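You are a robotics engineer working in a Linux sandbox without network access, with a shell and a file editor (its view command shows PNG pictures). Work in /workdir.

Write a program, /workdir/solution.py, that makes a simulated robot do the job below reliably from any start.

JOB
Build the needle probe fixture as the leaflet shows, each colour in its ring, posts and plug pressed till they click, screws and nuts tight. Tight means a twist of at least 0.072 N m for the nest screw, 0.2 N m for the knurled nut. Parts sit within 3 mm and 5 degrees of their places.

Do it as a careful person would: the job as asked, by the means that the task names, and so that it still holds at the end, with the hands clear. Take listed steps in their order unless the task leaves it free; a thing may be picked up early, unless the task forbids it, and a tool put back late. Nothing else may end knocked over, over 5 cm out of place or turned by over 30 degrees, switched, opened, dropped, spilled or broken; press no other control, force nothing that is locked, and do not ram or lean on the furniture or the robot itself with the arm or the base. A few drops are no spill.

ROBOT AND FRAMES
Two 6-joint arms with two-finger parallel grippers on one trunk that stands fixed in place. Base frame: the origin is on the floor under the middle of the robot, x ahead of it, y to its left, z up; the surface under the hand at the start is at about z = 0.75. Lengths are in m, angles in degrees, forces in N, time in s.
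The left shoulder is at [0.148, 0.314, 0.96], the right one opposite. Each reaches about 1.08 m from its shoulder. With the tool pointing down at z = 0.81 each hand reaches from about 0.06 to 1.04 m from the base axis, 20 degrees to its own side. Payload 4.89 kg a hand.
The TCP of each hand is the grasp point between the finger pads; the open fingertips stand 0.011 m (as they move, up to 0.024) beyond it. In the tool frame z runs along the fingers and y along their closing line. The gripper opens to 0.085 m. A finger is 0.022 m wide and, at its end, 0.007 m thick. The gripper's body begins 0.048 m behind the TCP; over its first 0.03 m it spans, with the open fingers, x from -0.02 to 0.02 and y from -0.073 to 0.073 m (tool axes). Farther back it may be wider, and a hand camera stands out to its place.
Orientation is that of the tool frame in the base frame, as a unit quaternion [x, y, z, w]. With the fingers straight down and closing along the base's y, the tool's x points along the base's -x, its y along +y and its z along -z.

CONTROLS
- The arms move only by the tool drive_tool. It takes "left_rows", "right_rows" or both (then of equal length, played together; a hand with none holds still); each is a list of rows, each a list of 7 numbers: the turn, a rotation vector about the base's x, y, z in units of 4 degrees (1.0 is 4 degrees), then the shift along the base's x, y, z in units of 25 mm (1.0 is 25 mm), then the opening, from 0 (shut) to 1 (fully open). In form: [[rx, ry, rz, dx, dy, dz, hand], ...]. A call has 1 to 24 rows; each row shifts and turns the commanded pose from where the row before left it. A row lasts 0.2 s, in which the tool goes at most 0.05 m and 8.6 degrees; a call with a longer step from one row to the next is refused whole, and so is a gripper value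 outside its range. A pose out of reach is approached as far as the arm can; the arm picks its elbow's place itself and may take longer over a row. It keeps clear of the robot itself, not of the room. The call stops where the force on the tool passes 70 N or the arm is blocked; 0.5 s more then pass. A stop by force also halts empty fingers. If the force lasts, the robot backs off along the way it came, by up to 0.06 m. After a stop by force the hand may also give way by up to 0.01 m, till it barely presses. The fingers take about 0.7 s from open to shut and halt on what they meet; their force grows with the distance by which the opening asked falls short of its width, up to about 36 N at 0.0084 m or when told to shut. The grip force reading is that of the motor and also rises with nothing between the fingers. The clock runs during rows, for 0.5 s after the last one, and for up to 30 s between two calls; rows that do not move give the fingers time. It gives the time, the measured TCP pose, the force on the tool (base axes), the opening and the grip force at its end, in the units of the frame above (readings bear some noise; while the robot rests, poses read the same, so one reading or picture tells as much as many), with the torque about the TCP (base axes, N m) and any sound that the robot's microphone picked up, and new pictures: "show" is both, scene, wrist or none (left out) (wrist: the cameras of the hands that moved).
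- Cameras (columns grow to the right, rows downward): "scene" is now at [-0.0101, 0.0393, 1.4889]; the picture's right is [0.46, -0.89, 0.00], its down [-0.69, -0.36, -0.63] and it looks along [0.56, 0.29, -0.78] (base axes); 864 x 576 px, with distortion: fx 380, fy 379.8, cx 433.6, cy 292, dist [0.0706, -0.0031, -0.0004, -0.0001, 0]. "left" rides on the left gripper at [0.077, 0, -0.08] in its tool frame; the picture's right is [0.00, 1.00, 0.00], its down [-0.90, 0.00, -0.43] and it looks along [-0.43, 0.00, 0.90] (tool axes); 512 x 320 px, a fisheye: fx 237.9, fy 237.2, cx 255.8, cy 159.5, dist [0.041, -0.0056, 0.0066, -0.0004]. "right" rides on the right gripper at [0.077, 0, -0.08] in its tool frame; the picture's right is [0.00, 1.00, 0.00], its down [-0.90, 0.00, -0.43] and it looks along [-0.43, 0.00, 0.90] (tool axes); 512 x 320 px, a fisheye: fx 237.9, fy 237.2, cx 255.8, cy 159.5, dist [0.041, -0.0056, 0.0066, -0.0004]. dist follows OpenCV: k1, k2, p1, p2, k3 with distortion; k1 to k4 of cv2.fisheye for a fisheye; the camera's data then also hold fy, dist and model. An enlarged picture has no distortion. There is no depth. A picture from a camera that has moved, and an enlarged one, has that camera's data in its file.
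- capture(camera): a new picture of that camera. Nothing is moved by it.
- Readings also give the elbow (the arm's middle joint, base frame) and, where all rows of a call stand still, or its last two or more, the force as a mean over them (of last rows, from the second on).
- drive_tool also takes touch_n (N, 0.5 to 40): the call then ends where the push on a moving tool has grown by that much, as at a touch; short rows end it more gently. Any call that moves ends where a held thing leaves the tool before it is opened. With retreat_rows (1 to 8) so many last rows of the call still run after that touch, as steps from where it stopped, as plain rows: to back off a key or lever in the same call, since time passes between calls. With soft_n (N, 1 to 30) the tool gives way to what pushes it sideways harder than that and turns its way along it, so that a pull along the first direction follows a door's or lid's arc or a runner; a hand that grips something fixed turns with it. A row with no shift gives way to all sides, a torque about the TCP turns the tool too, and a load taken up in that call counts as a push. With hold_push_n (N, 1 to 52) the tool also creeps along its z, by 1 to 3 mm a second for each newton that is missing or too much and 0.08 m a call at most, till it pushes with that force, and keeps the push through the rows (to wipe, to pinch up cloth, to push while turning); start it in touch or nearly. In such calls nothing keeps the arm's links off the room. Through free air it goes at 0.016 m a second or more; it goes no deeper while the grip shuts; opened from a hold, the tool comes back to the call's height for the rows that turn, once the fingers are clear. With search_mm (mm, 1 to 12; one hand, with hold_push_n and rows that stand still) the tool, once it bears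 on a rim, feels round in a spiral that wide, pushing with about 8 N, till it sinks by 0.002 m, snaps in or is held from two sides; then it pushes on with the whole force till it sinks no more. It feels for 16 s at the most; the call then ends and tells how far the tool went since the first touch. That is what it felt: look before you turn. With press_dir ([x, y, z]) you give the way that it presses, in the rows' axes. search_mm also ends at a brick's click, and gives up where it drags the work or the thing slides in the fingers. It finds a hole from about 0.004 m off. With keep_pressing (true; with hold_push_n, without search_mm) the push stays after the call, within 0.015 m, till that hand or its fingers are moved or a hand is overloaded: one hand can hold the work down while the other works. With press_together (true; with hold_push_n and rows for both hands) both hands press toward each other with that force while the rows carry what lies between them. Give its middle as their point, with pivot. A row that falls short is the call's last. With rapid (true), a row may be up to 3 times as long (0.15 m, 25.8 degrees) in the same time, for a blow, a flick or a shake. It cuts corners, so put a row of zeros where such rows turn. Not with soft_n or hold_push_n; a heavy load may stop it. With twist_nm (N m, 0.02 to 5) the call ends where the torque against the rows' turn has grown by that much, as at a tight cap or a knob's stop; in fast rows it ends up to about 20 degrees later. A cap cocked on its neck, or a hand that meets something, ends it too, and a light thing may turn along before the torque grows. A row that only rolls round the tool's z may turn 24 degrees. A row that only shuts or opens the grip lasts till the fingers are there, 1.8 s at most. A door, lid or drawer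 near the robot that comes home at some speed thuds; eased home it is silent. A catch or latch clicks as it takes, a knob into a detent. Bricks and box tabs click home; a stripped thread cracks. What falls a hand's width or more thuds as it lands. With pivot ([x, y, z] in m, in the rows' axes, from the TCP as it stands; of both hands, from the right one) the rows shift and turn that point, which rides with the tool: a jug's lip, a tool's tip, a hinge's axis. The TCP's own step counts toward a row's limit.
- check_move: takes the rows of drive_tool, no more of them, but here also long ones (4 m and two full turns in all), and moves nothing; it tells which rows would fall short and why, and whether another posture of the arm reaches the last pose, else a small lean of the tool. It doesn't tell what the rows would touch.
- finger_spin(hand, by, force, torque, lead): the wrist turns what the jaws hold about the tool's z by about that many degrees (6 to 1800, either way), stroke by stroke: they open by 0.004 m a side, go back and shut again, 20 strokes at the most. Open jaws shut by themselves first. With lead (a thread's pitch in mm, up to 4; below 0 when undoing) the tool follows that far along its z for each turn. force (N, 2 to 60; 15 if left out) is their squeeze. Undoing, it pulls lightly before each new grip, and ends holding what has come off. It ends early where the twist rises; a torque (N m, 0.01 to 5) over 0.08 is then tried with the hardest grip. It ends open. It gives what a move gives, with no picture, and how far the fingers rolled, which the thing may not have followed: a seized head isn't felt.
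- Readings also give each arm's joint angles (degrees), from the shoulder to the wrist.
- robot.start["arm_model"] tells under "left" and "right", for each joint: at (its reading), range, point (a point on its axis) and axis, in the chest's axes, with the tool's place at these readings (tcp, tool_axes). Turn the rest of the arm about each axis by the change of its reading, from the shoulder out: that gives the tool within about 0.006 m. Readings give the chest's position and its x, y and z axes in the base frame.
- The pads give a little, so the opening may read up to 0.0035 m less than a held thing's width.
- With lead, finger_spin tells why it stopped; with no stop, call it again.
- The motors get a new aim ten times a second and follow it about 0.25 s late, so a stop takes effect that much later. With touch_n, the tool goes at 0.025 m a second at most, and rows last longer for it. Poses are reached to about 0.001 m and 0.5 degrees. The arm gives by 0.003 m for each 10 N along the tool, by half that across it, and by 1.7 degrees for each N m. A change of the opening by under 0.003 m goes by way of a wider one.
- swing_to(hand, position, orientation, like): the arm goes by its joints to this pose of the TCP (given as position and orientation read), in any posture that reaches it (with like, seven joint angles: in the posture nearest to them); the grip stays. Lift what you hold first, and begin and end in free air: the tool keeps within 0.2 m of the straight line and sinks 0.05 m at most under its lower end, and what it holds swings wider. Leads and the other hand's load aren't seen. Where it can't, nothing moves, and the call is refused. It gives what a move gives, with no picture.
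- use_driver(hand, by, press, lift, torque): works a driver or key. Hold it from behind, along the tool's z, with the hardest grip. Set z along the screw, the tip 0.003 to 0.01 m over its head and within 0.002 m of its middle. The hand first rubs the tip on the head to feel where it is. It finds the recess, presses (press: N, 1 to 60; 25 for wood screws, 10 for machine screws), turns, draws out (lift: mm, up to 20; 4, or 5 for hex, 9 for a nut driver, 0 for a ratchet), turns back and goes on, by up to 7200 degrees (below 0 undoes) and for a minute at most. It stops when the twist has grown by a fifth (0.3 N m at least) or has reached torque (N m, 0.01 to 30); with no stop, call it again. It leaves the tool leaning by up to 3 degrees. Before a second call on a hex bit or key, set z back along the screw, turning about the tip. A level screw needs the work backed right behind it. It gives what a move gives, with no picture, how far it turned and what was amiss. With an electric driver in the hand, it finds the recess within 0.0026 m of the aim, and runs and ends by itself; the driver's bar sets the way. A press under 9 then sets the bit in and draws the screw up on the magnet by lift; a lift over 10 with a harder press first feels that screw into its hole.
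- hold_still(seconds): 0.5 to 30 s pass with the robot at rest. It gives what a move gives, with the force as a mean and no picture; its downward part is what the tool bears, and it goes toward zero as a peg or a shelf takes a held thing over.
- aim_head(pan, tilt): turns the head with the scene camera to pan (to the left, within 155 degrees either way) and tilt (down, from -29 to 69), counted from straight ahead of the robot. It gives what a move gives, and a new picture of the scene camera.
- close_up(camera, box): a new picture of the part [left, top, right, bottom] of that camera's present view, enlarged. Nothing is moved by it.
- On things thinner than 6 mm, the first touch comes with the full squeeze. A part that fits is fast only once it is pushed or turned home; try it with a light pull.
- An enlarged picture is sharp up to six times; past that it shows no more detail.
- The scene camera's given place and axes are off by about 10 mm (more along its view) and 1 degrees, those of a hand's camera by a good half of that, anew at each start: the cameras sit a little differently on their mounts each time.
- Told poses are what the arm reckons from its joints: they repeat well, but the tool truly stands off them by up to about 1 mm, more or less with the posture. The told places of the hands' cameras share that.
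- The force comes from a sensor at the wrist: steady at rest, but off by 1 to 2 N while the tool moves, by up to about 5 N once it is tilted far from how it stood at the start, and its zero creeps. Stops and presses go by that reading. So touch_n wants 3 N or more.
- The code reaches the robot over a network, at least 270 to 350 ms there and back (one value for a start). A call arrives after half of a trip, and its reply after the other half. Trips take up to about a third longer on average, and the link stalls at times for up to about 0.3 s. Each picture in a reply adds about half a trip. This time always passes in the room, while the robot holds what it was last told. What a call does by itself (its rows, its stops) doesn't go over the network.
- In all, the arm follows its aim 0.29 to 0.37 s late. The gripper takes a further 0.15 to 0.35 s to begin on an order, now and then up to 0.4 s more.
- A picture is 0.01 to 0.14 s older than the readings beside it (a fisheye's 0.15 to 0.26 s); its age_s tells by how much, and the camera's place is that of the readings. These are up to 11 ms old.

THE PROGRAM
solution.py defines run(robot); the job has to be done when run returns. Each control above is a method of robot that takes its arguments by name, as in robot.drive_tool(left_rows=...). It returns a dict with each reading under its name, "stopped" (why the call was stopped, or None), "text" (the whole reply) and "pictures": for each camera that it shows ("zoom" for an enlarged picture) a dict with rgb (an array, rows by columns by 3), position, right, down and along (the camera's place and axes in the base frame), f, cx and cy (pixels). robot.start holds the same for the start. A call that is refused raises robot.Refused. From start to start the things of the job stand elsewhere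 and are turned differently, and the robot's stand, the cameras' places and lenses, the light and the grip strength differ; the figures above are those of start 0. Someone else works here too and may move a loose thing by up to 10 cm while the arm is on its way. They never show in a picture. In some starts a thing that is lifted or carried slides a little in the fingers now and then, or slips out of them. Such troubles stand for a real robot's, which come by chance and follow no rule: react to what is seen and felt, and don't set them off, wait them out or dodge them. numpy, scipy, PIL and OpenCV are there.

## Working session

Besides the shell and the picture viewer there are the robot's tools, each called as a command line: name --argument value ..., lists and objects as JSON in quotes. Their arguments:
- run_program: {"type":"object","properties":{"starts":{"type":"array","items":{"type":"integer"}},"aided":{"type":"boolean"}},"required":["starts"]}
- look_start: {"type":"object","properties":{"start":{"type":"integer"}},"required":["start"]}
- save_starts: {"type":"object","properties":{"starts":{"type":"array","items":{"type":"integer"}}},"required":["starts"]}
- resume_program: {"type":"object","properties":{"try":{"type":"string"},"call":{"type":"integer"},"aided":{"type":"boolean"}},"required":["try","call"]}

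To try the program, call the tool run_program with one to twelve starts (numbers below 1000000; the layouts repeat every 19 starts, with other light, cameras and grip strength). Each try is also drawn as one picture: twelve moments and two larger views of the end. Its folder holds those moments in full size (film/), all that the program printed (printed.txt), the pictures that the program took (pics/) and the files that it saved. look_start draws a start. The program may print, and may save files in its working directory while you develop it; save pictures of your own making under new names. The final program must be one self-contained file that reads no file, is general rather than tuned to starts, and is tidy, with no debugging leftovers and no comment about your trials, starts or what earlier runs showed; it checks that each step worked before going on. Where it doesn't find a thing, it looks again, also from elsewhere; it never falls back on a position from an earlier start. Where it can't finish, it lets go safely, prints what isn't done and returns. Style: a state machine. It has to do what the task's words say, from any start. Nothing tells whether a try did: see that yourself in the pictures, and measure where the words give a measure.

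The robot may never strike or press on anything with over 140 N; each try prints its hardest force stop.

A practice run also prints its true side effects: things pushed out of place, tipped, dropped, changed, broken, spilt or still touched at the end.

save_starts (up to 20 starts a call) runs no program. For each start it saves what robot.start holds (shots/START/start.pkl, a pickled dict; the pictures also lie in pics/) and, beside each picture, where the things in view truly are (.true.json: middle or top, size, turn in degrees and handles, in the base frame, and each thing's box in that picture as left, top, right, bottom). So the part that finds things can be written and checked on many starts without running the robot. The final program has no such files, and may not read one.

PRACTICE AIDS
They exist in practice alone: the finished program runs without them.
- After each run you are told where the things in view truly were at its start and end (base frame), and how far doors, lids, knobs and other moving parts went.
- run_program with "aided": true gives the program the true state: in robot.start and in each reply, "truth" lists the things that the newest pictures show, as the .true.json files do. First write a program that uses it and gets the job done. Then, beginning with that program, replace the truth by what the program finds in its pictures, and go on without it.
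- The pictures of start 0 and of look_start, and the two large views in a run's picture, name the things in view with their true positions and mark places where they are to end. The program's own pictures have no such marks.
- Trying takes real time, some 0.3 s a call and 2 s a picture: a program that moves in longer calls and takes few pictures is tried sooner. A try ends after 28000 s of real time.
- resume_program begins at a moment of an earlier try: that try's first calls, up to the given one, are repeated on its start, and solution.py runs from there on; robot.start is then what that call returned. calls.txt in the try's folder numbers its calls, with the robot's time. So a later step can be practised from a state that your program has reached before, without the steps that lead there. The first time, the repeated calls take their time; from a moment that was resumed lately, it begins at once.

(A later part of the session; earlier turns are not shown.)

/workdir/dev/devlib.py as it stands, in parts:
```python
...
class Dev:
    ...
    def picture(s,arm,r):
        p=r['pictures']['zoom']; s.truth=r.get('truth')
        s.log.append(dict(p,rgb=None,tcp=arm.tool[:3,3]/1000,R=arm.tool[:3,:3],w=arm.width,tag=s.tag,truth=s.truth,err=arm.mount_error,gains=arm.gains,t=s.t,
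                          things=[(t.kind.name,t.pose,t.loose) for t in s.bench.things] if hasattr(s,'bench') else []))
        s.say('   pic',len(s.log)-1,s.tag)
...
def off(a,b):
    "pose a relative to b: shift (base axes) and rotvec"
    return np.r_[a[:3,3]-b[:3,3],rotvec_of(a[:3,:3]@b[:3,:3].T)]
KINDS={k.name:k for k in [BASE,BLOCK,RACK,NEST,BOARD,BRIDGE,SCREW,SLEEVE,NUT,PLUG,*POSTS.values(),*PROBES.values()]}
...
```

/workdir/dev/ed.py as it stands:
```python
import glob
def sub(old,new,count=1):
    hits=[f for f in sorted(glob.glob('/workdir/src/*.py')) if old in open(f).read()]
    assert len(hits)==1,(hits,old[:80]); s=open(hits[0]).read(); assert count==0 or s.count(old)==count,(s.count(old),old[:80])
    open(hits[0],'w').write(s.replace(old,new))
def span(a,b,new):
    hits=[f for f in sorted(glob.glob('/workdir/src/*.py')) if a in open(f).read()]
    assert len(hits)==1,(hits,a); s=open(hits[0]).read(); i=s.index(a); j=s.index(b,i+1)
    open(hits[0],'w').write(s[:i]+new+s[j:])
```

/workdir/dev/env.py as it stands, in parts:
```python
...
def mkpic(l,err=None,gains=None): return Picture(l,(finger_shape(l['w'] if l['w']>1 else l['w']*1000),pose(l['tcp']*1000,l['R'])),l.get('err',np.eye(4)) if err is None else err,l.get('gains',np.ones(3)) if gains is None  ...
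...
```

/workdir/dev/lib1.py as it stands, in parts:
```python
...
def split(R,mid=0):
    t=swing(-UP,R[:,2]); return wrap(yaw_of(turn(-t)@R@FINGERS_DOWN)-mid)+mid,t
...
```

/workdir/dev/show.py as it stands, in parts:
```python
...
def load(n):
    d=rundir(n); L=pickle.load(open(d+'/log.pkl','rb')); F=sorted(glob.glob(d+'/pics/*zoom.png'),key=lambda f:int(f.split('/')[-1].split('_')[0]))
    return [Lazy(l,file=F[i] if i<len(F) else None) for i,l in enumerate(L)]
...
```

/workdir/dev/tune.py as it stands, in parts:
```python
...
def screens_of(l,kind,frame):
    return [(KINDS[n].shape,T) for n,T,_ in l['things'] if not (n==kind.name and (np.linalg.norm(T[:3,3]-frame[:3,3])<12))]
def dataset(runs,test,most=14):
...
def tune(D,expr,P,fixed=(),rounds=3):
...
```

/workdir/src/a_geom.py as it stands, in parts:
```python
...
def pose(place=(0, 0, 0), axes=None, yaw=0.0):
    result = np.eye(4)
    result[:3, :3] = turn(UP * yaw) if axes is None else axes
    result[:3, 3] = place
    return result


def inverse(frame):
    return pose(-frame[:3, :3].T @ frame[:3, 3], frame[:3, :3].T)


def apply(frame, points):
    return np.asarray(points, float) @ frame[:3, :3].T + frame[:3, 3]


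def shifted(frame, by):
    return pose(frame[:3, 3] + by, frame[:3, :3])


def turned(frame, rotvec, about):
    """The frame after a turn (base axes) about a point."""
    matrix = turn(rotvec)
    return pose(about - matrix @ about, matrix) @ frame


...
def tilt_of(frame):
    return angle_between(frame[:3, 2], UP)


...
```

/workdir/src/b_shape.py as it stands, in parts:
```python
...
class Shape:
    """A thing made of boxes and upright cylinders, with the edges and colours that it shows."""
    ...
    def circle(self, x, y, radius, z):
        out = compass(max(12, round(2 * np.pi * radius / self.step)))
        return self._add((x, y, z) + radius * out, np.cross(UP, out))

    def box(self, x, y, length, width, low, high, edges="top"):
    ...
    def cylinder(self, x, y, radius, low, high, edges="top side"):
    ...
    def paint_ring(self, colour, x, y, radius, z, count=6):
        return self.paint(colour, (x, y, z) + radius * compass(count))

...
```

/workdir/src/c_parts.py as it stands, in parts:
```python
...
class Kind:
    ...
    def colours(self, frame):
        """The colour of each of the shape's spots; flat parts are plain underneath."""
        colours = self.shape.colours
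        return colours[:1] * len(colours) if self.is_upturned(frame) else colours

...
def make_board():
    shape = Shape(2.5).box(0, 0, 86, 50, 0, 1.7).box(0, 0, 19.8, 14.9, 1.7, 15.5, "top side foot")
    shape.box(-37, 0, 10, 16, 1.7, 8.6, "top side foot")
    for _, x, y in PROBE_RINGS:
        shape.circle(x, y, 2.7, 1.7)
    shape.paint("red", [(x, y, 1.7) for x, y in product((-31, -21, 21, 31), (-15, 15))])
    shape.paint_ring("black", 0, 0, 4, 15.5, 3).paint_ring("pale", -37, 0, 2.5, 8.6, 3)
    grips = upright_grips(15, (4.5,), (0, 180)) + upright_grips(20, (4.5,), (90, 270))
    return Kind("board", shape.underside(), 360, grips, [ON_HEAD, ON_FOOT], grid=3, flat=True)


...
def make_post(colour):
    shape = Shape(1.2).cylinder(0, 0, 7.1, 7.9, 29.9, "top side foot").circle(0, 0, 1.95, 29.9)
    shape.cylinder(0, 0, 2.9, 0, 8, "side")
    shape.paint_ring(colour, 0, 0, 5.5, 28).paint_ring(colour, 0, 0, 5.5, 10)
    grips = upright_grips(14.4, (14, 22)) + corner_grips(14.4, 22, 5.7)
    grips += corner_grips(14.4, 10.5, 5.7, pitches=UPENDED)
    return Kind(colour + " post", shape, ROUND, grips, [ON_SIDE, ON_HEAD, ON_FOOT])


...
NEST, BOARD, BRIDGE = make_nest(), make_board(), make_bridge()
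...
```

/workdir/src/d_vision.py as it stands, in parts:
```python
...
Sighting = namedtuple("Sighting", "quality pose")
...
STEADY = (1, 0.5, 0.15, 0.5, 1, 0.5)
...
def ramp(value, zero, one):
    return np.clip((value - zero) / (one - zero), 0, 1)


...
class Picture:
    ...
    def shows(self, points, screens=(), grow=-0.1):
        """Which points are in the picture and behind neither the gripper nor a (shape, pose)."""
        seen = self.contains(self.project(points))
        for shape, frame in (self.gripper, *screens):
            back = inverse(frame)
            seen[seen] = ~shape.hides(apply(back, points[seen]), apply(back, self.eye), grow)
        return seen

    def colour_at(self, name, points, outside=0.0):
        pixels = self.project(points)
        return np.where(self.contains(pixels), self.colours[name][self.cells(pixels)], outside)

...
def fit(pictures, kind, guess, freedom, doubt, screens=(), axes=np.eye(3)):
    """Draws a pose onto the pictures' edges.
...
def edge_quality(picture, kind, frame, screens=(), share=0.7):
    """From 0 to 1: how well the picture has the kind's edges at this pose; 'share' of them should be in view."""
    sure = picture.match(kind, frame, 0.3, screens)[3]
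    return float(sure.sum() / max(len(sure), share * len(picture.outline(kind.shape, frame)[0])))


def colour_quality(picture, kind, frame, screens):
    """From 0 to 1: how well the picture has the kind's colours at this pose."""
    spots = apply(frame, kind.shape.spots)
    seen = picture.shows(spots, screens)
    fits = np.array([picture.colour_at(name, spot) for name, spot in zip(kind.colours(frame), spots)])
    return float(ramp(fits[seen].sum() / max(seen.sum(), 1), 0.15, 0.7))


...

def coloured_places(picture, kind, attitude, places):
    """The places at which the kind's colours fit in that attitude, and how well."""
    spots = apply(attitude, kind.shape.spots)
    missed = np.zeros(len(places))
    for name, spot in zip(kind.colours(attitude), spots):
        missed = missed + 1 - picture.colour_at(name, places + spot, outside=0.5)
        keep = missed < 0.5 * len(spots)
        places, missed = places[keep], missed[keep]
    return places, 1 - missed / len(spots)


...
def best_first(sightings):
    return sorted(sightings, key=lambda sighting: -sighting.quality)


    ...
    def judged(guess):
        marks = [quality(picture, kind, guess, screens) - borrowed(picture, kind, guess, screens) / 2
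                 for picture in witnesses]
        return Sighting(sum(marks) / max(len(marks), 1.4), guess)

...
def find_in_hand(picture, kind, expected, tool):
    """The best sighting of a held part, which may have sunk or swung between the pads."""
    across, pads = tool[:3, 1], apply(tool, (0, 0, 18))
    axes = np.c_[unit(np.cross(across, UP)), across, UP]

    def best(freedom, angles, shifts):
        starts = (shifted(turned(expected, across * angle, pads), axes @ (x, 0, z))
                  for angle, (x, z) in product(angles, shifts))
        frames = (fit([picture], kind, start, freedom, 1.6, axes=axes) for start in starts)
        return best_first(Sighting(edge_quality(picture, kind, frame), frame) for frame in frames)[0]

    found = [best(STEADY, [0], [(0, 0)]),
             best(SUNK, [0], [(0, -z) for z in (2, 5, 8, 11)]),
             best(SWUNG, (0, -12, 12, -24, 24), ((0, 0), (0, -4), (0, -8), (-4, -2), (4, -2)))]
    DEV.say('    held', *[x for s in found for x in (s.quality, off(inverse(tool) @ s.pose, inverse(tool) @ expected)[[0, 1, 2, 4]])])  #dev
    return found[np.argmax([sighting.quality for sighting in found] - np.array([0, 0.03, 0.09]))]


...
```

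View /tmp/a.png

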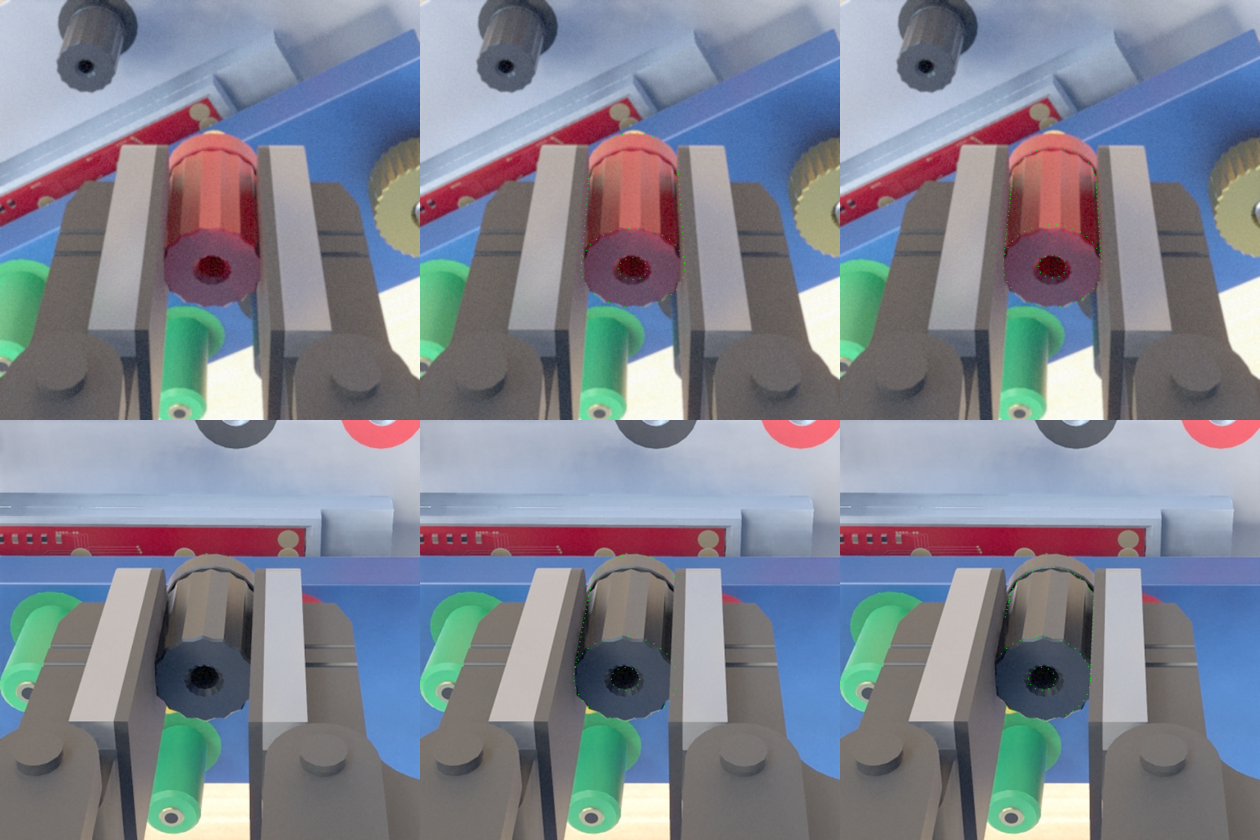

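```bash
cd /workdir/dev; cat > t1.py <<'E'
from tune import *
R=['26_305','26_306','26_307','18_3','18_7','18_11']
D=dataset(R+['26_304'],lambda n:'post' in n,14)
tune(D,'Shape(1.2).cylinder(0,0,r,z2,z1,"side").circle(0,0,rt,z1).cylinder(0,0,rf,z0,z2,"top side foot").circle(0,0,r2,z1).circle(0,0,r4,z4).cylinder(0,0,r3,0,z0,"side")',dict(r=7.35,rt=7.1,rf=7.5,z0=8,z2=12,z1=29.9,r2=2.7,r4=2,z4=29.9,r3=3),fixed=('z4',))
E
time python3 t1.py; cat ih3.py | head -30
```

```text
start 0.546
0.598 {'r': 7.2, 'rt': 6.95, 'rf': 7.5, 'z0': 8, 'z2': 12, 'z1': 30.05, 'r2': 2.55, 'r4': 2, 'z4': 29.9, 'r3': 3}
0.61 {'r': 7.14, 'rt': 6.86, 'rf': 7.44, 'z0': 7.94, 'z2': 11.91, 'z1': 30.05, 'r2': 2.55, 'r4': 2, 'z4': 29.9, 'r3': 3}
0.61 {'r': 7.14, 'rt': 6.86, 'rf': 7.44, 'z0': 7.94, 'z2': 11.91, 'z1': 30.05, 'r2': 2.61, 'r4': 2, 'z4': 29.9, 'r3': 2.94}
from env import *
np.set_printoptions(precision=1); DEV.quiet=True
C=[(0,1.5,0),(0,3,0),(0,6,0),(0,10,0),(0,2,4),(0,2,-4),(0,4,9),(2,3,-9),(3,0,0)]
print(C)
for r,ii in [('18_3',(15,19,29,33,41,46,57,65,93,97,101,105)),('18_7',(17,31,63,87,148))]:
    L=load(r)
    for i in ii:
        l=L[i]; k=KINDS[l['kind']]; p=mkpic(l); tool=pose(l['tcp']*1000,l['R']); T=find_in_hand(p,k,l['guess'],tool).pose
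        out=[]
        for x,z,a in C:
            g=shifted(turned(T,tool[:3,1]*a,apply(tool,(0,0,18))),UP*z+tool[:3,0]*x)
            d=off(find_in_hand(p,k,g,tool).pose,T); out.append(f'{np.hypot(*d[:2]):.1f}/{d[2]:.1f}/{np.linalg.norm(d[3:]):.0f}'.ljust(12))
        print(k.name.ljust(12),*out)
real	0m19.957s
user	0m19.788s
sys	0m0.364s
```

```bash
cd /workdir/dev; cat > e1.py <<'E'
from ed import *
sub('''    shape = Shape(1.2).cylinder(0, 0, 7.1, 7.9, 29.9, "top side foot").circle(0, 0, 1.95, 29.9)
    shape.cylinder(0, 0, 2.9, 0, 8, "side")
''','''    shape = Shape(1.2).cylinder(0, 0, 7.2, 11.9, 29.6, "side").cylinder(0, 0, 7.45, 7.95, 11.9, "top side foot")
    shape.circle(0, 0, 6.9, 30).circle(0, 0, 2.6, 30).circle(0, 0, 2, 29.9).cylinder(0, 0, 2.95, 0, 8, "side")
''')
sub('''.box(0, 0, 19.8, 14.9, 1.7, 15.5, "top side foot")
    shape.box(-37, 0, 10, 16, 1.7, 8.6, "top side foot")''','''.box(0, 0, 19.6, 14.5, 1.7, 15.8, "top side foot")
    shape.box(-37, 0, 9.8, 15.8, 1.7, 8.5, "top side foot")''')
sub('''    shape.paint_ring("black", 0, 0, 4, 15.5, 3).paint_ring("pale", -37, 0, 2.5, 8.6, 3)
''','''    shape.paint_ring("black", 0, 0, 4, 15.8, 3).paint_ring("pale", -37, 0, 3, 8.5, 4).paint_ring("red", 37, 0, 3, 1.7, 4)
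''')
span('def colour_quality(','def coloured_places(','''def colour_share(picture, kind, frame, screens):
    """From 0 to 1: how well the picture has the kind's colours at this pose."""
    spots = apply(frame, kind.shape.spots)
    seen = picture.shows(spots, screens)
    fits = np.array([picture.colour_at(name, spot) for name, spot in zip(kind.colours(frame), spots)])
    return float(fits[seen].sum() / max(seen.sum(), 1))


def quality(picture, kind, frame, screens=()):
    """From 0 to 1: how well the picture shows the kind at this pose, and not the other way round."""
    share = colour_share(picture, kind, frame, screens)
    if kind in (BOARD, BRIDGE) and colour_share(picture, kind, frame @ pose(yaw=180), screens) > share + 0.1:
        return 0.0
    return edge_quality(picture, kind, frame, screens) * float(ramp(share, 0.15, 0.7))


''')
span('''    def best(freedom, angles, shifts):''','''    found = [best(STEADY''','''    def judged(frame):
        risen = apply(frame @ inverse(expected), pads)[2] - pads[2]
        return Sighting(edge_quality(picture, kind, frame) - 0.04 * max(risen - 1, 0), frame)

    def best(freedom, angles, shifts):
        starts = (shifted(turned(expected, across * angle, pads), axes @ (x, 0, z))
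                  for angle, (x, z) in product(angles, shifts))
        return best_first(judged(fit([picture], kind, start, freedom, 1.6, axes=axes)) for start in starts)[0]

''')
E
python3 e1.py; grep -n "colour_quality" ../src/*.py
cat > t1.py <<'E'
from tune import *
np.set_printoptions(precision=1)
for d in sorted(glob.glob('/workdir/runs/0[12]*')):
    r=d.split('/')[-1].replace('start','')
    try: L=load(r)
    except Exception: continue
    o=[]
    for i,l in enumerate(L):
        if l.get('kind') in('board','bridge') and l['file'] and 'things' in l and tilt_of(l['pose'])<30 and l['q']>.3:
            k=KINDS[l['kind']]; p=mkpic(l); sc=[] if l['tag'][:3]=='PLA' else screens_of(l,k,l['guess'])
            o.append(f"{k.name[:2]}{l['tag'][0]} {colour_share(p,k,l['pose'],sc):.2f}/{colour_share(p,k,l['pose']@pose(yaw=180),sc):.2f}")
    if o: print(r,*o[:9])
E
python3 t1.py
```

```text
012_13 brA 0.94/0.44 brP 0.84/0.42 boA 1.00/0.58 boA 1.00/0.58 boP 0.78/0.47
018_11 boA 0.99/0.62 boP 1.00/0.54 boP 1.00/0.55 boP 1.00/0.55 boP 1.00/0.54 boP 1.00/0.55 boC 1.00/0.59 brA 0.92/0.42 brP 0.91/0.36
018_18 boA 1.00/0.58 boP 0.99/0.46 boC 1.00/0.58
018_3 brA 1.00/0.50 brP 0.96/0.41 boA 1.00/0.58 boP 1.00/0.47 boC 1.00/0.58 brA 0.96/0.46 brP 0.91/0.36 brC 0.93/0.43
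018_7 boA 1.00/0.58 boP 1.00/0.47 boC 1.00/0.58 brA 0.93/0.43 brP 0.96/0.46 brA 0.93/0.43 brP 0.92/0.42 brA 1.00/0.50 brA 0.83/0.34
020_19 boA 1.00/0.58 boP 1.00/0.47 boC 1.00/0.58
020_42 boA 1.00/0.58 boP 1.00/0.46 boC 1.00/0.58 brA 1.00/0.50 brP 1.00/0.46 brC 0.99/0.45
020_57 boA 1.00/0.58 boP 1.00/0.47 boC 1.00/0.58
020_66 boA 1.00/0.58 boA 0.98/0.55 boA 1.00/0.58 boA 1.00/0.58 boA 0.98/0.55 boA 1.00/0.59 boA 1.00/0.58 boA 0.98/0.56 boA 1.00/0.58
022_129 boA 0.95/0.59 boP 1.00/0.53 boC 1.00/0.63 brA 0.90/0.40 brP 0.92/0.42 brC 0.92/0.42
022_149 boA 0.76/0.41 boP 1.00/0.47 boC 1.00/0.58 brA 0.93/0.43 brP 0.92/0.42 brC 0.91/0.41
022_169 boA 1.00/0.58 boP 1.00/0.47 boC 1.00/0.58 brA 0.94/0.44 brP 0.95/0.40 brC 0.94/0.44
022_86 boA 1.00/0.58 boP 1.00/0.47 boC 1.00/0.58 brA 0.93/0.43 brP 0.92/0.42 brC 0.90/0.40
023_201 boA 1.00/0.59 brA 0.96/0.46 brP 0.93/0.43 brC 0.93/0.43
023_225 boA 0.79/0.44 boA 1.00/0.58 boP 1.00/0.47 boC 1.00/0.58 brA 0.97/0.47 brP 0.94/0.44 brC 0.94/0.44
023_243 boA 0.99/0.60 boP 1.00/0.55 boC 1.00/0.63 brA 0.92/0.42 brP 0.93/0.43 brC 0.92/0.42
023_275 boA 1.00/0.58 boP 1.00/0.47 boC 1.00/0.62 brA 0.98/0.48 brP 0.92/0.42 brC 0.92/0.42
025_201 boA 0.69/0.76 boP 0.13/0.26 boC 0.21/0.18
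026_304 boA 0.62/1.00 boP 0.53/1.00 boC 0.63/1.00 brA 0.96/0.46 brP 0.96/0.46 brC 0.94/0.44
026_305 boA 1.00/0.63 boP 1.00/0.53 boC 1.00/0.58 brA 0.86/0.36 brP 0.94/0.39 brC 0.93/0.43
026_306 boA 1.00/0.58 boP 1.00/0.53 boC 1.00/0.61 brA 0.95/0.45 brP 0.94/0.44 brC 0.95/0.45
026_307 brA 0.99/0.49 brP 0.97/0.48 boA 1.00/0.58 boP 1.00/0.47 boC 1.00/0.58 brA 0.93/0.43 brP 0.95/0.45 brC 0.92/0.42
```

```bash
cd /workdir/dev; cat > t2.py <<'E'
from tune import *
np.set_printoptions(precision=1)
for d in sorted(glob.glob('/workdir/runs/0[12]*')):
    r=d.split('/')[-1].replace('start','')
    try: L=load(r)
    except Exception: continue
    o=[]
    for i,l in enumerate(L):
        if 'post' in l.get('kind','') and l['file'] and l['tag'][:3]=='PLA' and 'things' in l:
            k=KINDS[l['kind']]; p=mkpic(l); tool=pose(l['tcp']*1000,l['R']); s=find_in_hand(p,k,l['guess'],tool)
            o.append(f"{k.name[0]} {s.quality:.2f}{off(s.pose,l['guess'])[:3]}(was {l['q']:.2f} {np.linalg.norm(off(l['pose'],l['guess'])[:3]):.1f})".replace('  ',' '))
    if o: print(r,*o[:5])
E
time python3 t2.py
```

```text
018_11 b 0.58[ 0.8 0.3 -0. ](was 0.60 0.5)
018_3 b 0.60[ 0.5 -0.5 -0. ](was 0.58 0.5) r 0.58[-0.1 -0.3 -0. ](was 0.42 0.5) r 0.60[ 0.7 -0.3 0. ](was 0.50 0.3) r 0.59[ 0.4 -0.3 -0. ](was 0.45 0.1) r 0.58[ 0.9 -0.2 0. ](was 0.49 0.4)
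020_42 b 0.51[ 0.  0.3 -1.1](was 0.49 1.0) r 0.48[ 0.2 0.6 -1.4](was 0.54 2.1)
026_304 b 0.49[-0.1 0.1 -0. ](was 0.53 0.5) r 0.48[ 0.2 -0.2 -0. ](was 0.59 8.5) r 0.50[ 0.  0.2 -0. ](was 0.60 8.1)
026_305 b 0.59[ 0.1 -0.1 -0. ](was 0.63 9.1) b 0.50[-0.2 -0.3 -0. ](was 0.60 8.9) b 0.48[ 0.2 -0.5 0. ](was 0.40 0.5) r 0.61[-0.6 0.1 0. ](was 0.50 0.7)
026_306 b 0.64[ 0.1 0.6 -1.5](was 0.58 1.3) r 0.64[ 0.1 0.7 -0. ](was 0.64 1.0)
026_307 b 0.61[ 0.3 -0.4 -0. ](was 0.63 0.4) r 0.57[-0.2 0. -0. ](was 0.62 1.0)
real	0m11.896s
user	0m11.957s
sys	0m0.140s
```

```bash
cd /workdir/dev; grep -E "stroke|screw touch|check screw|TURN_SCREW [0-9]|seat screw|fitted screw" ../runs/026_start306/trace.txt | sed -E 's/ +/ /g' | cut -c1-100 | tr '\n' ';'; echo; echo; grep -E "stroke|screw touch|check screw|TURN_SCREW [0-9]|seat screw|fitted screw" ../runs/026_start307/trace.txt | sed -E 's/ +/ /g' | cut -c1-100 | tr '\n' ';'; echo;echo;  for r in 304 305; do grep -E "stroke|screw touch|check screw|TURN_SCREW [0-9]|seat screw|fitted screw" ../runs/026_start$r/trace.txt | sed -E 's/ +/ /g' | cut -c1-100 | tr '\n' ';'; echo; done
```

```text
166 seat screw 0.26;171 check screw 0.71 [-0.2 -0. 3.4 -0.1 -0.2 -0. ];171 TURN_SCREW 1 screw;180 screw touch -0.45;360 stroke 48 1;381 stroke 4 2;388 check screw 0.61 [-0.7 0. 1. -0.1 -0.3 -0. ];388 fitted screw True 0.99;419 seat screw 0.88;425 check screw 0.73 [ 0.2 0. 4.2 0.1 0.1 -0. ];425 TURN_SCREW 2 screw;434 screw touch -0.15;618 stroke 48 0;640 stroke 4 0;662 stroke 4 0;685 stroke 4 0;708 stroke 4 0;730 stroke 4 0;752 stroke 4 0;774 stroke 4 0;797 stroke 4 0;806 check screw 0.70 [ 0. -0.1 1.4 0.1 0. 0. ];806 TURN_SCREW 2 screw;815 screw touch -0.35;1000 stroke 48 0;1021 stroke 4 0;1044 stroke 4 1;1067 stroke 4 0;1089 stroke 4 0;1111 stroke 4 0;1133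 stroke 4 0;1155 stroke 4 0;1177 stroke 4 0;1186 check screw 0.73 [-0.2 -0.1 1.5 0.1 -0.1 0. ];1186 TURN_SCREW 2 screw;1195 screw touch -0.35;1375 stroke 48 0;1397 stroke 4 0;1420 stroke 4 0;1442 stroke 4 0;1463 stroke 4 0;1485 stroke 4 0;1506 stroke 4 0;1529 stroke 4 0;1552 stroke 4 0;1561 check screw 0.74 [-0.1 -0. 1. 0. -0.1 0. ];1561 TURN_SCREW 2 screw;1570 screw touch -0.35;1750 stroke 48 0;1772 stroke 4 0;1795 stroke 4 0;1819 stroke 4 0;1841 stroke 4 0;1864 stroke 4 0;1887 stroke 4 0;1909 stroke 4 0;1931 stroke 4 0;1940 check screw 0.71 [-0.1 -0.1 1.2 0.1 -0. -0. ];1940 TURN_SCREW 2 screw;1949 screw touch -0.45;2126 stroke 48 0;2150 stroke 4 0;2172 stroke 4 1;2195 stroke 4 2;2202 check screw 0.72 [-0.4 -0.1 1.4 0.1 -0.2 -0. ];2202 fitted screw True 1.44;2531 . [780.2 433. 838.8] y-140 l0 w39.7 g0.1 F[0.1, -0.5, -0.4] M[0.08, 0.03, 0.02] fingers rolled:;2594 . [780.7 433.9 836.2] y-140 l1 w38.4 g0.0 F[0.5, -0.5, -0.7] M[0.1, 0.1, 0.01] fingers rolled: ;2631 . [781. 434.2 836.3] y7 l0 w37.5 g0.0 F[0.5, -0.5, -0.3] M[0.06, 0.11, 0.01] fingers rolled: 26;2739 . [778.5 263.8 837.7] y-150 l0 w37.2 g0.0 F[0.6, 0.3, -0.6] M[-0.05, 0.1, 0.0] fingers rolled: ;2803 . [778.9 264.1 834.4] y-150 l0 w37.2 g0.0 F[0.4, -0.6, -0.2] M[0.08, 0.09, 0.02] fingers rolled;2838 . [778.5 264. 833.7] y22 l0 w37.5 g0.1 F[0.0, -0.2, 0.4] M[0.02, 0.02, 0.02] fingers rolled: 24;

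299 seat screw -0.23;304 check screw 0.67 [-0.2 0. 3.1 -0.1 -0.1 -0. ];304 TURN_SCREW 1 screw;314 screw touch -0.45;509 stroke 48 1;531 stroke 4 2;538 check screw 0.48 [-0.8 0. 0.5 0. -0.2 -0. ];538 fitted screw True 0.50;1016 seat screw 0.28;1022 check screw 0.69 [ 0. 0. 3.1 -0. -0. 0. ];1022 TURN_SCREW 2 screw;1031 screw touch -0.05;1213 stroke 48 1;1236 stroke 4 0;1260 stroke 4 0;1284 stroke 4 0;1307 stroke 4 1;1330 stroke 4 0;1353 stroke 4 1;1375 stroke 4 2;1382 check screw 0.62 [-0.8 0.1 0.7 -0.1 -0.3 0. ];1382 fitted screw True 0.75;1642 . [678.4 434.7 839. ] y-140 l1 w38.8 g0.1 F[0.2, -0.4, 1.2] M[0.08, 0.05, -0.01] fingers rolled;1706 . [678.4 434.5 836.4] y-140 l0 w39.9 g0.1 F[0.2, -0.7, 0.8] M[0.1, 0.03, 0.0] fingers rolled: 9;1744 . [678.7 434.7 835.3] y4 l1 w39.5 g0.0 F[0.2, -0.2, 0.7] M[0.02, 0.05, 0.0] fingers rolled: 241;1857 . [679. 265.1 839.3] y-150 l1 w37.2 g0.1 F[0.6, -0.6, 0.9] M[0.09, 0.1, 0.0] fingers rolled: 10;1921 . [678.7 264.4 835.5] y-149 l0 w37.2 g0.0 F[0.8, -0.4, 0.9] M[0.07, 0.1, -0.01] fingers rolled:;1958 . [679.1 264.8 834.8] y22 l0 w37.6 g0.0 F[0.3, -0.2, 0.9] M[0.05, 0.04, -0.02] fingers rolled: ;

172 seat screw 0.76;177 check screw 0.61 [-0.2 -0. 3.4 -0. -0.1 -0. ];177 TURN_SCREW 1 screw;186 screw touch 0.05;369 stroke 48 1;390 stroke 4 2;397 check screw 0.55 [-0.5 0. 0.2 -0. -0.2 -0. ];397 fitted screw True 0.23;430 seat screw 0.45;435 check screw 0.62 [-0.6 0. 2.8 -0.1 -0.2 0. ];435 TURN_SCREW 2 screw;444 screw touch 0.05;628 stroke 48 1;649 stroke 4 2;656 check screw 0.59 [-1. 0.1 0.3 -0.1 -0.4 0. ];656 fitted screw True 0.27;919 . [677.7 433.9 838.6] y-140 l1 w38.9 g0.0 F[-0.1, -0.5, 0.0] M[0.04, -0.05, 0.04] fingers rolled;983 . [678.1 434.1 835.7] y-140 l0 w39.1 g0.0 F[0.3, 0.1, 0.5] M[-0.06, 0.0, 0.03] fingers rolled: 9;1020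 . [678.2 434.2 835.3] y0 l0 w38.0 g0.0 F[-0.4, 0.4, 0.5] M[-0.1, -0.1, 0.01] fingers rolled: 26;1129 . [677.3 264.3 839.3] y-150 l1 w37.3 g0.0 F[-0.2, 0.6, -0.2] M[-0.11, -0.07, 0.02] fingers roll;1193 . [677.3 264.1 836.5] y-150 l1 w37.3 g0.2 F[0.2, 1.0, 0.2] M[-0.18, 0.0, 0.04] fingers rolled: ;1230 . [677.1 264.1 836.5] y19 l1 w37.3 g0.1 F[0.4, 0.4, 0.4] M[-0.09, 0.01, 0.03] fingers rolled: 2;
169 seat screw 0.35;175 check screw 0.68 [-0.2 -0. 3.3 -0. -0.1 -0. ];175 TURN_SCREW 1 screw;184 screw touch -0.25;369 stroke 48 1;389 stroke 4 2;396 check screw 0.63 [-0.2 -0. 0.9 -0. -0.1 -0. ];396 fitted screw True 0.91;428 seat screw 1.13;434 check screw 0.71 [-0.1 0. 3.5 0. -0.1 0. ];434 TURN_SCREW 2 screw;443 screw touch -0.05;625 stroke 48 1;647 stroke 4 2;654 check screw 0.73 [-0.2 -0. 1.1 -0. -0.1 0. ];654 fitted screw True 1.15;908 . [779.8 434.7 837.7] y-140 l1 w37.2 g0.0 F[0.2, 0.4, -1.4] M[-0.07, 0.0, 0.01] fingers rolled: ;972 . [779. 434.4 835.3] y-140 l1 w36.0 g0.0 F[-0.8, -0.4, -0.5] M[0.01, -0.15, 0.01] fingers rolled;1008 . [779.2 434.7 835.1] y28 l1 w37.2 g0.1 F[0.3, -0.1, -1.1] M[-0.04, 0.0, 0.01] fingers rolled: ;1118 . [779.7 264.7 837.7] y-150 l1 w38.4 g0.1 F[-0.4, 0.2, -1.0] M[-0.09, -0.07, -0.02] fingers rol;1182 . [779.5 264.7 836.2] y-150 l1 w38.0 g0.1 F[0.2, -0.4, -1.1] M[0.03, 0.02, -0.01] fingers rolle;1217 . [779.2 264.6 836.2] y-11 l1 w36.0 g0.1 F[-0.4, 0.1, -1.2] M[-0.08, -0.07, 0.02] fingers rolle;
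```

```bash
cd /workdir/dev; awk '$1>=612 && $1<=665' ../runs/026_start306/trace.txt | sed -E 's/ +/ /g' | cut -c1-220; awk '$1>=355 && $1<=384' ../runs/026_start306/trace.txt | sed -E 's/ +/ /g' | cut -c1-260
```

```text
613 . [782.3 290.1 796.6] y-75 l8 w12.7 g0.1 F[0.8, -0.1, 1.0] M[-0.02, 0.13, -0.03] 
614 . [782.3 290.2 796.6] y-75 l8 w12.7 g0.1 F[0.3, 0.0, 0.8] M[-0.02, 0.07, -0.02] 
615 . [781.2 289.7 796.5] y-75 l8 w8.7 g23.2 F[-2.7, -0.7, 1.0] M[-0.06, 0.27, -0.03] 
618 . [779.1 290. 796.6] y-107 l8 w8.7 g23.1 F[-1.0, -0.2, 0.7] M[0.07, 0.25, -0.02] 
618 stroke 48 0
620 . [779.2 290.2 796.7] y-107 l8 w12.7 g0.1 F[0.9, -0.1, 0.3] M[0.03, 0.13, -0.03] 
622 . [781.1 290.3 796.4] y-75 l8 w12.7 g0.1 F[1.0, -0.9, 1.3] M[-0.05, 0.07, -0.04] 
630 . [780. 290.2 796.5] y-99 l8 w8.7 g23.4 F[-1.6, -0.1, 0.6] M[0.09, 0.15, -0.02] 
635 . [781.8 289.9 796.8] y-75 l8 w12.4 g0.1 F[0.5, -0.1, 1.2] M[0.03, 0.09, -0.01] 
636 . [781.7 289.9 796.8] y-75 l8 w12.4 g0.0 F[0.5, 0.1, 0.8] M[0.0, 0.09, -0.02] 
638 . [781.1 289.9 796.5] y-75 l8 w8.7 g23.3 F[-1.9, -0.6, 1.0] M[0.0, 0.15, -0.01] 
640 . [779.6 290.9 796.5] y-107 l8 w8.7 g22.5 F[0.4, 0.9, 1.2] M[0.02, 0.27, -0.02] 
640 stroke 4 0
642 . [779.4 290.4 796.8] y-107 l8 w12.7 g0.1 F[0.5, -2.1, 1.6] M[-0.07, 0.18, 0.01] 
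644 . [781.1 290.4 797. ] y-75 l8 w12.7 g0.0 F[0.2, -1.5, 1.6] M[0.02, 0.12, -0.03] 
652 . [779.7 290.6 796.5] y-99 l8 w8.7 g23.0 F[0.1, -0.1, 0.7] M[0.03, 0.19, -0.03] 
658 . [781.3 290.5 796.6] y-75 l8 w12.4 g0.1 F[0.2, -0.6, 0.6] M[-0.01, 0.08, -0.05] 
659 . [781.3 290.5 796.5] y-75 l8 w12.4 g0.0 F[0.4, -0.9, 0.8] M[0.0, 0.09, -0.04] 
660 . [780.7 290.3 796.6] y-75 l8 w8.7 g22.9 F[-2.9, -0.9, 1.3] M[-0.05, 0.18, -0.01] 
662 . [779.3 290.5 796.6] y-107 l8 w8.7 g22.6 F[-2.2, 0.9, 0.8] M[0.01, 0.19, -0.01] 
662 stroke 4 0
664 . [780.1 290.8 796.7] y-107 l8 w12.7 g0.0 F[0.8, -1.9, 1.4] M[0.03, 0.19, -0.01] 
355 . [779.8 407.8 796.3] y105 l8 w12.4 g0.2 F[0.8, -0.5, 1.8] M[0.08, 0.11, 0.03] 
356 . [779.7 407.8 796.3] y105 l8 w12.4 g0.0 F[1.4, -0.3, 1.9] M[0.06, 0.12, 0.04] 
358 . [779.4 407.7 796.3] y105 l8 w8.7 g22.9 F[-0.8, -0.7, 0.0] M[0.03, 0.14, 0.03] 
360 . [780. 407.5 796.3] y93 l8 w8.7 g22.9 F[-0.6, -0.5, 0.4] M[0.07, 0.05, 0.05] stopped in row 3 : the torque grew by the amount asked; cmd is now the measured one
360 stroke 48 1
361 . [780. 407.5 796.3] y93 l8 w12.7 g0.1 F[0.4, 0.0, 0.2] M[-0.01, 0.08, 0.03] 
362 . [780.3 408.6 796.9] y105 l8 w12.7 g0.1 F[1.0, -0.3, -0.1] M[0.06, 0.17, 0.03] 
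371 . [780.4 407.5 796.3] y81 l8 w8.7 g22.5 F[-1.9, -1.0, 0.5] M[-0.03, 0.18, 0.07] 
376 . [779.9 407.5 796.4] y105 l8 w12.7 g0.0 F[0.7, -0.5, 0.1] M[0.07, 0.11, 0.02] 
377 . [780.1 407.5 796.3] y105 l8 w12.7 g0.1 F[1.0, -0.5, 0.0] M[0.07, 0.16, 0.03] 
379 . [779.5 407.3 796.3] y105 l8 w8.7 g23.1 F[-1.8, -0.6, 0.4] M[-0.01, 0.21, 0.01] 
381 . [780.1 407.7 796.2] y92 l8 w8.7 g22.9 F[-0.5, -0.3, 0.1] M[0.06, 0.05, 0.03] stopped in row 3 : the torque grew by the amount asked; cmd is now the measured one
381 stroke 4 2
383 . [780.1 407.7 796.2] y92 l8 w12.7 g0.1 F[0.1, -0.2, 0.2] M[0.01, 0.03, 0.0] 
384 . [779.8 407.7 867.3] y92 l8 w12.7 g0.1 F[0.4, -0.2, -0.3] M[0.03, 0.08, 0.0] 
```

View /workdir/start0/pics/000_scene.png

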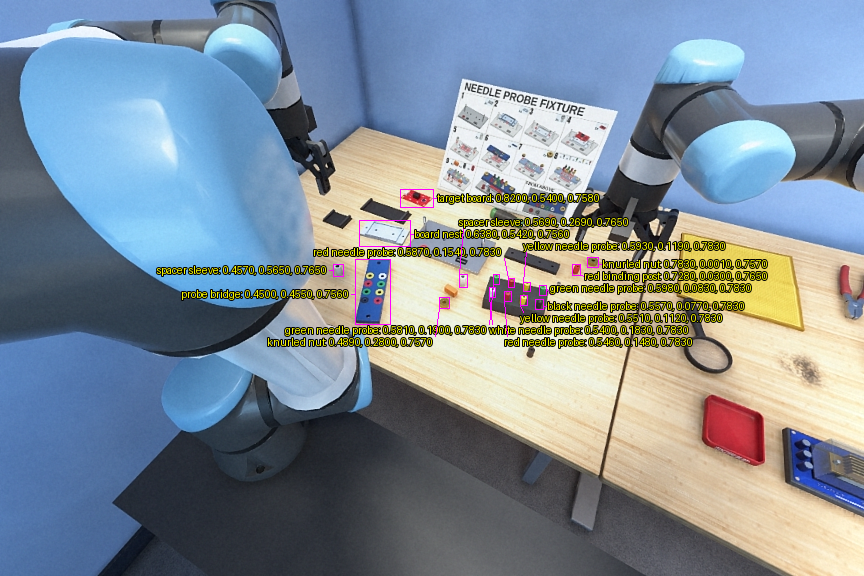

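```bash
cd /workdir; ls shots | tr '\n' ' '; ls shots/0 shots/0/pics; python3 - <<'E'
import json,glob,collections
c=collections.Counter()
for f in glob.glob('/workdir/shots/*/pics/*.true.json')+glob.glob('/workdir/shots/*/*.true.json'):
    d=json.load(open(f)); d=d if isinstance(d,list) else d.get('things',d)
    for t in d: c[t['name'] if isinstance(t,dict) else t]+=1
print(c)
E
grep -l -r -i "driver" runs/*/*.txt shots 2>/dev/null | head; for d in runs/*; do g=$(grep -ohE " w(8\.|1[0-9]\.)[0-9] g[0-9]{2}\.[0-9]" $d/trace.txt 2>/dev/null | sed -E 's/.* g//' | sort -n | tail -1); echo -n "${d#runs/}:$g "; done
```

```text
0 1 10 11 12 13 14 15 16 17 18 19 2 3 38 4 5 57 6 7 8 9 shots/0:
pics
start.pkl

shots/0/pics:
000_left.json
000_left.png
000_left.true.json
000_right.json
000_right.png
000_right.true.json
000_scene.json
000_scene.png
000_scene.true.json
Counter({'red needle probe': 132, 'yellow needle probe': 132, 'green needle probe': 132, 'spacer sleeve': 132, 'knurled nut': 117, 'board nest': 66, 'target board': 66, 'probe bridge': 66, 'white needle probe': 66, 'black needle probe': 66, 'nest screw': 48, 'red binding post': 33})
002_start0: 003_start0: 004_start0: 005_start0: 006_start0: 007_start12: 007_start20: 007_start21: 007_start24: 007_start25: 007_start4: 009_start0: 009_start19: 009_start38: 009_start57: 010_start1: 010_start13: 010_start18: 010_start2: 011_start1: 011_start13: 011_start14: 011_start18: 011_start2: 011_start5: 011_start6: 011_start8: 012_start0:36.5 012_start1:42.6 012_start13:42.5 012_start18:29.4 013_start18:29.4 014_start18:29.3 015_start18:29.3 016_start18:28.7 017_start18:29.5 018_start11:40.8 018_start18:29.7 018_start3:37.6 018_start7:25.8 019_start19: 019_start42: 019_start57: 019_start66: 020_start19:30.3 020_start42:32.4 020_start57:33.9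 020_start66:25.3 021_start107:24.8 021_start129:30.8 021_start149:38.2 021_start86:21.3 022_start129:39.4 022_start149:38.6 022_start169:42.6 022_start86:28.5 023_start201:42.5 023_start225:21.4 023_start243:37.3 023_start275:44.5 024_start201: 025_start201:42.4 026_start304:41.9 026_start305:34.6 026_start306:23.6 026_start307:23.4 
```

```bash
cd /workdir/dev; python3 show.py 26_306 "[4,5,6,7,1,2]" 3 512
```

```text
(no output)
```

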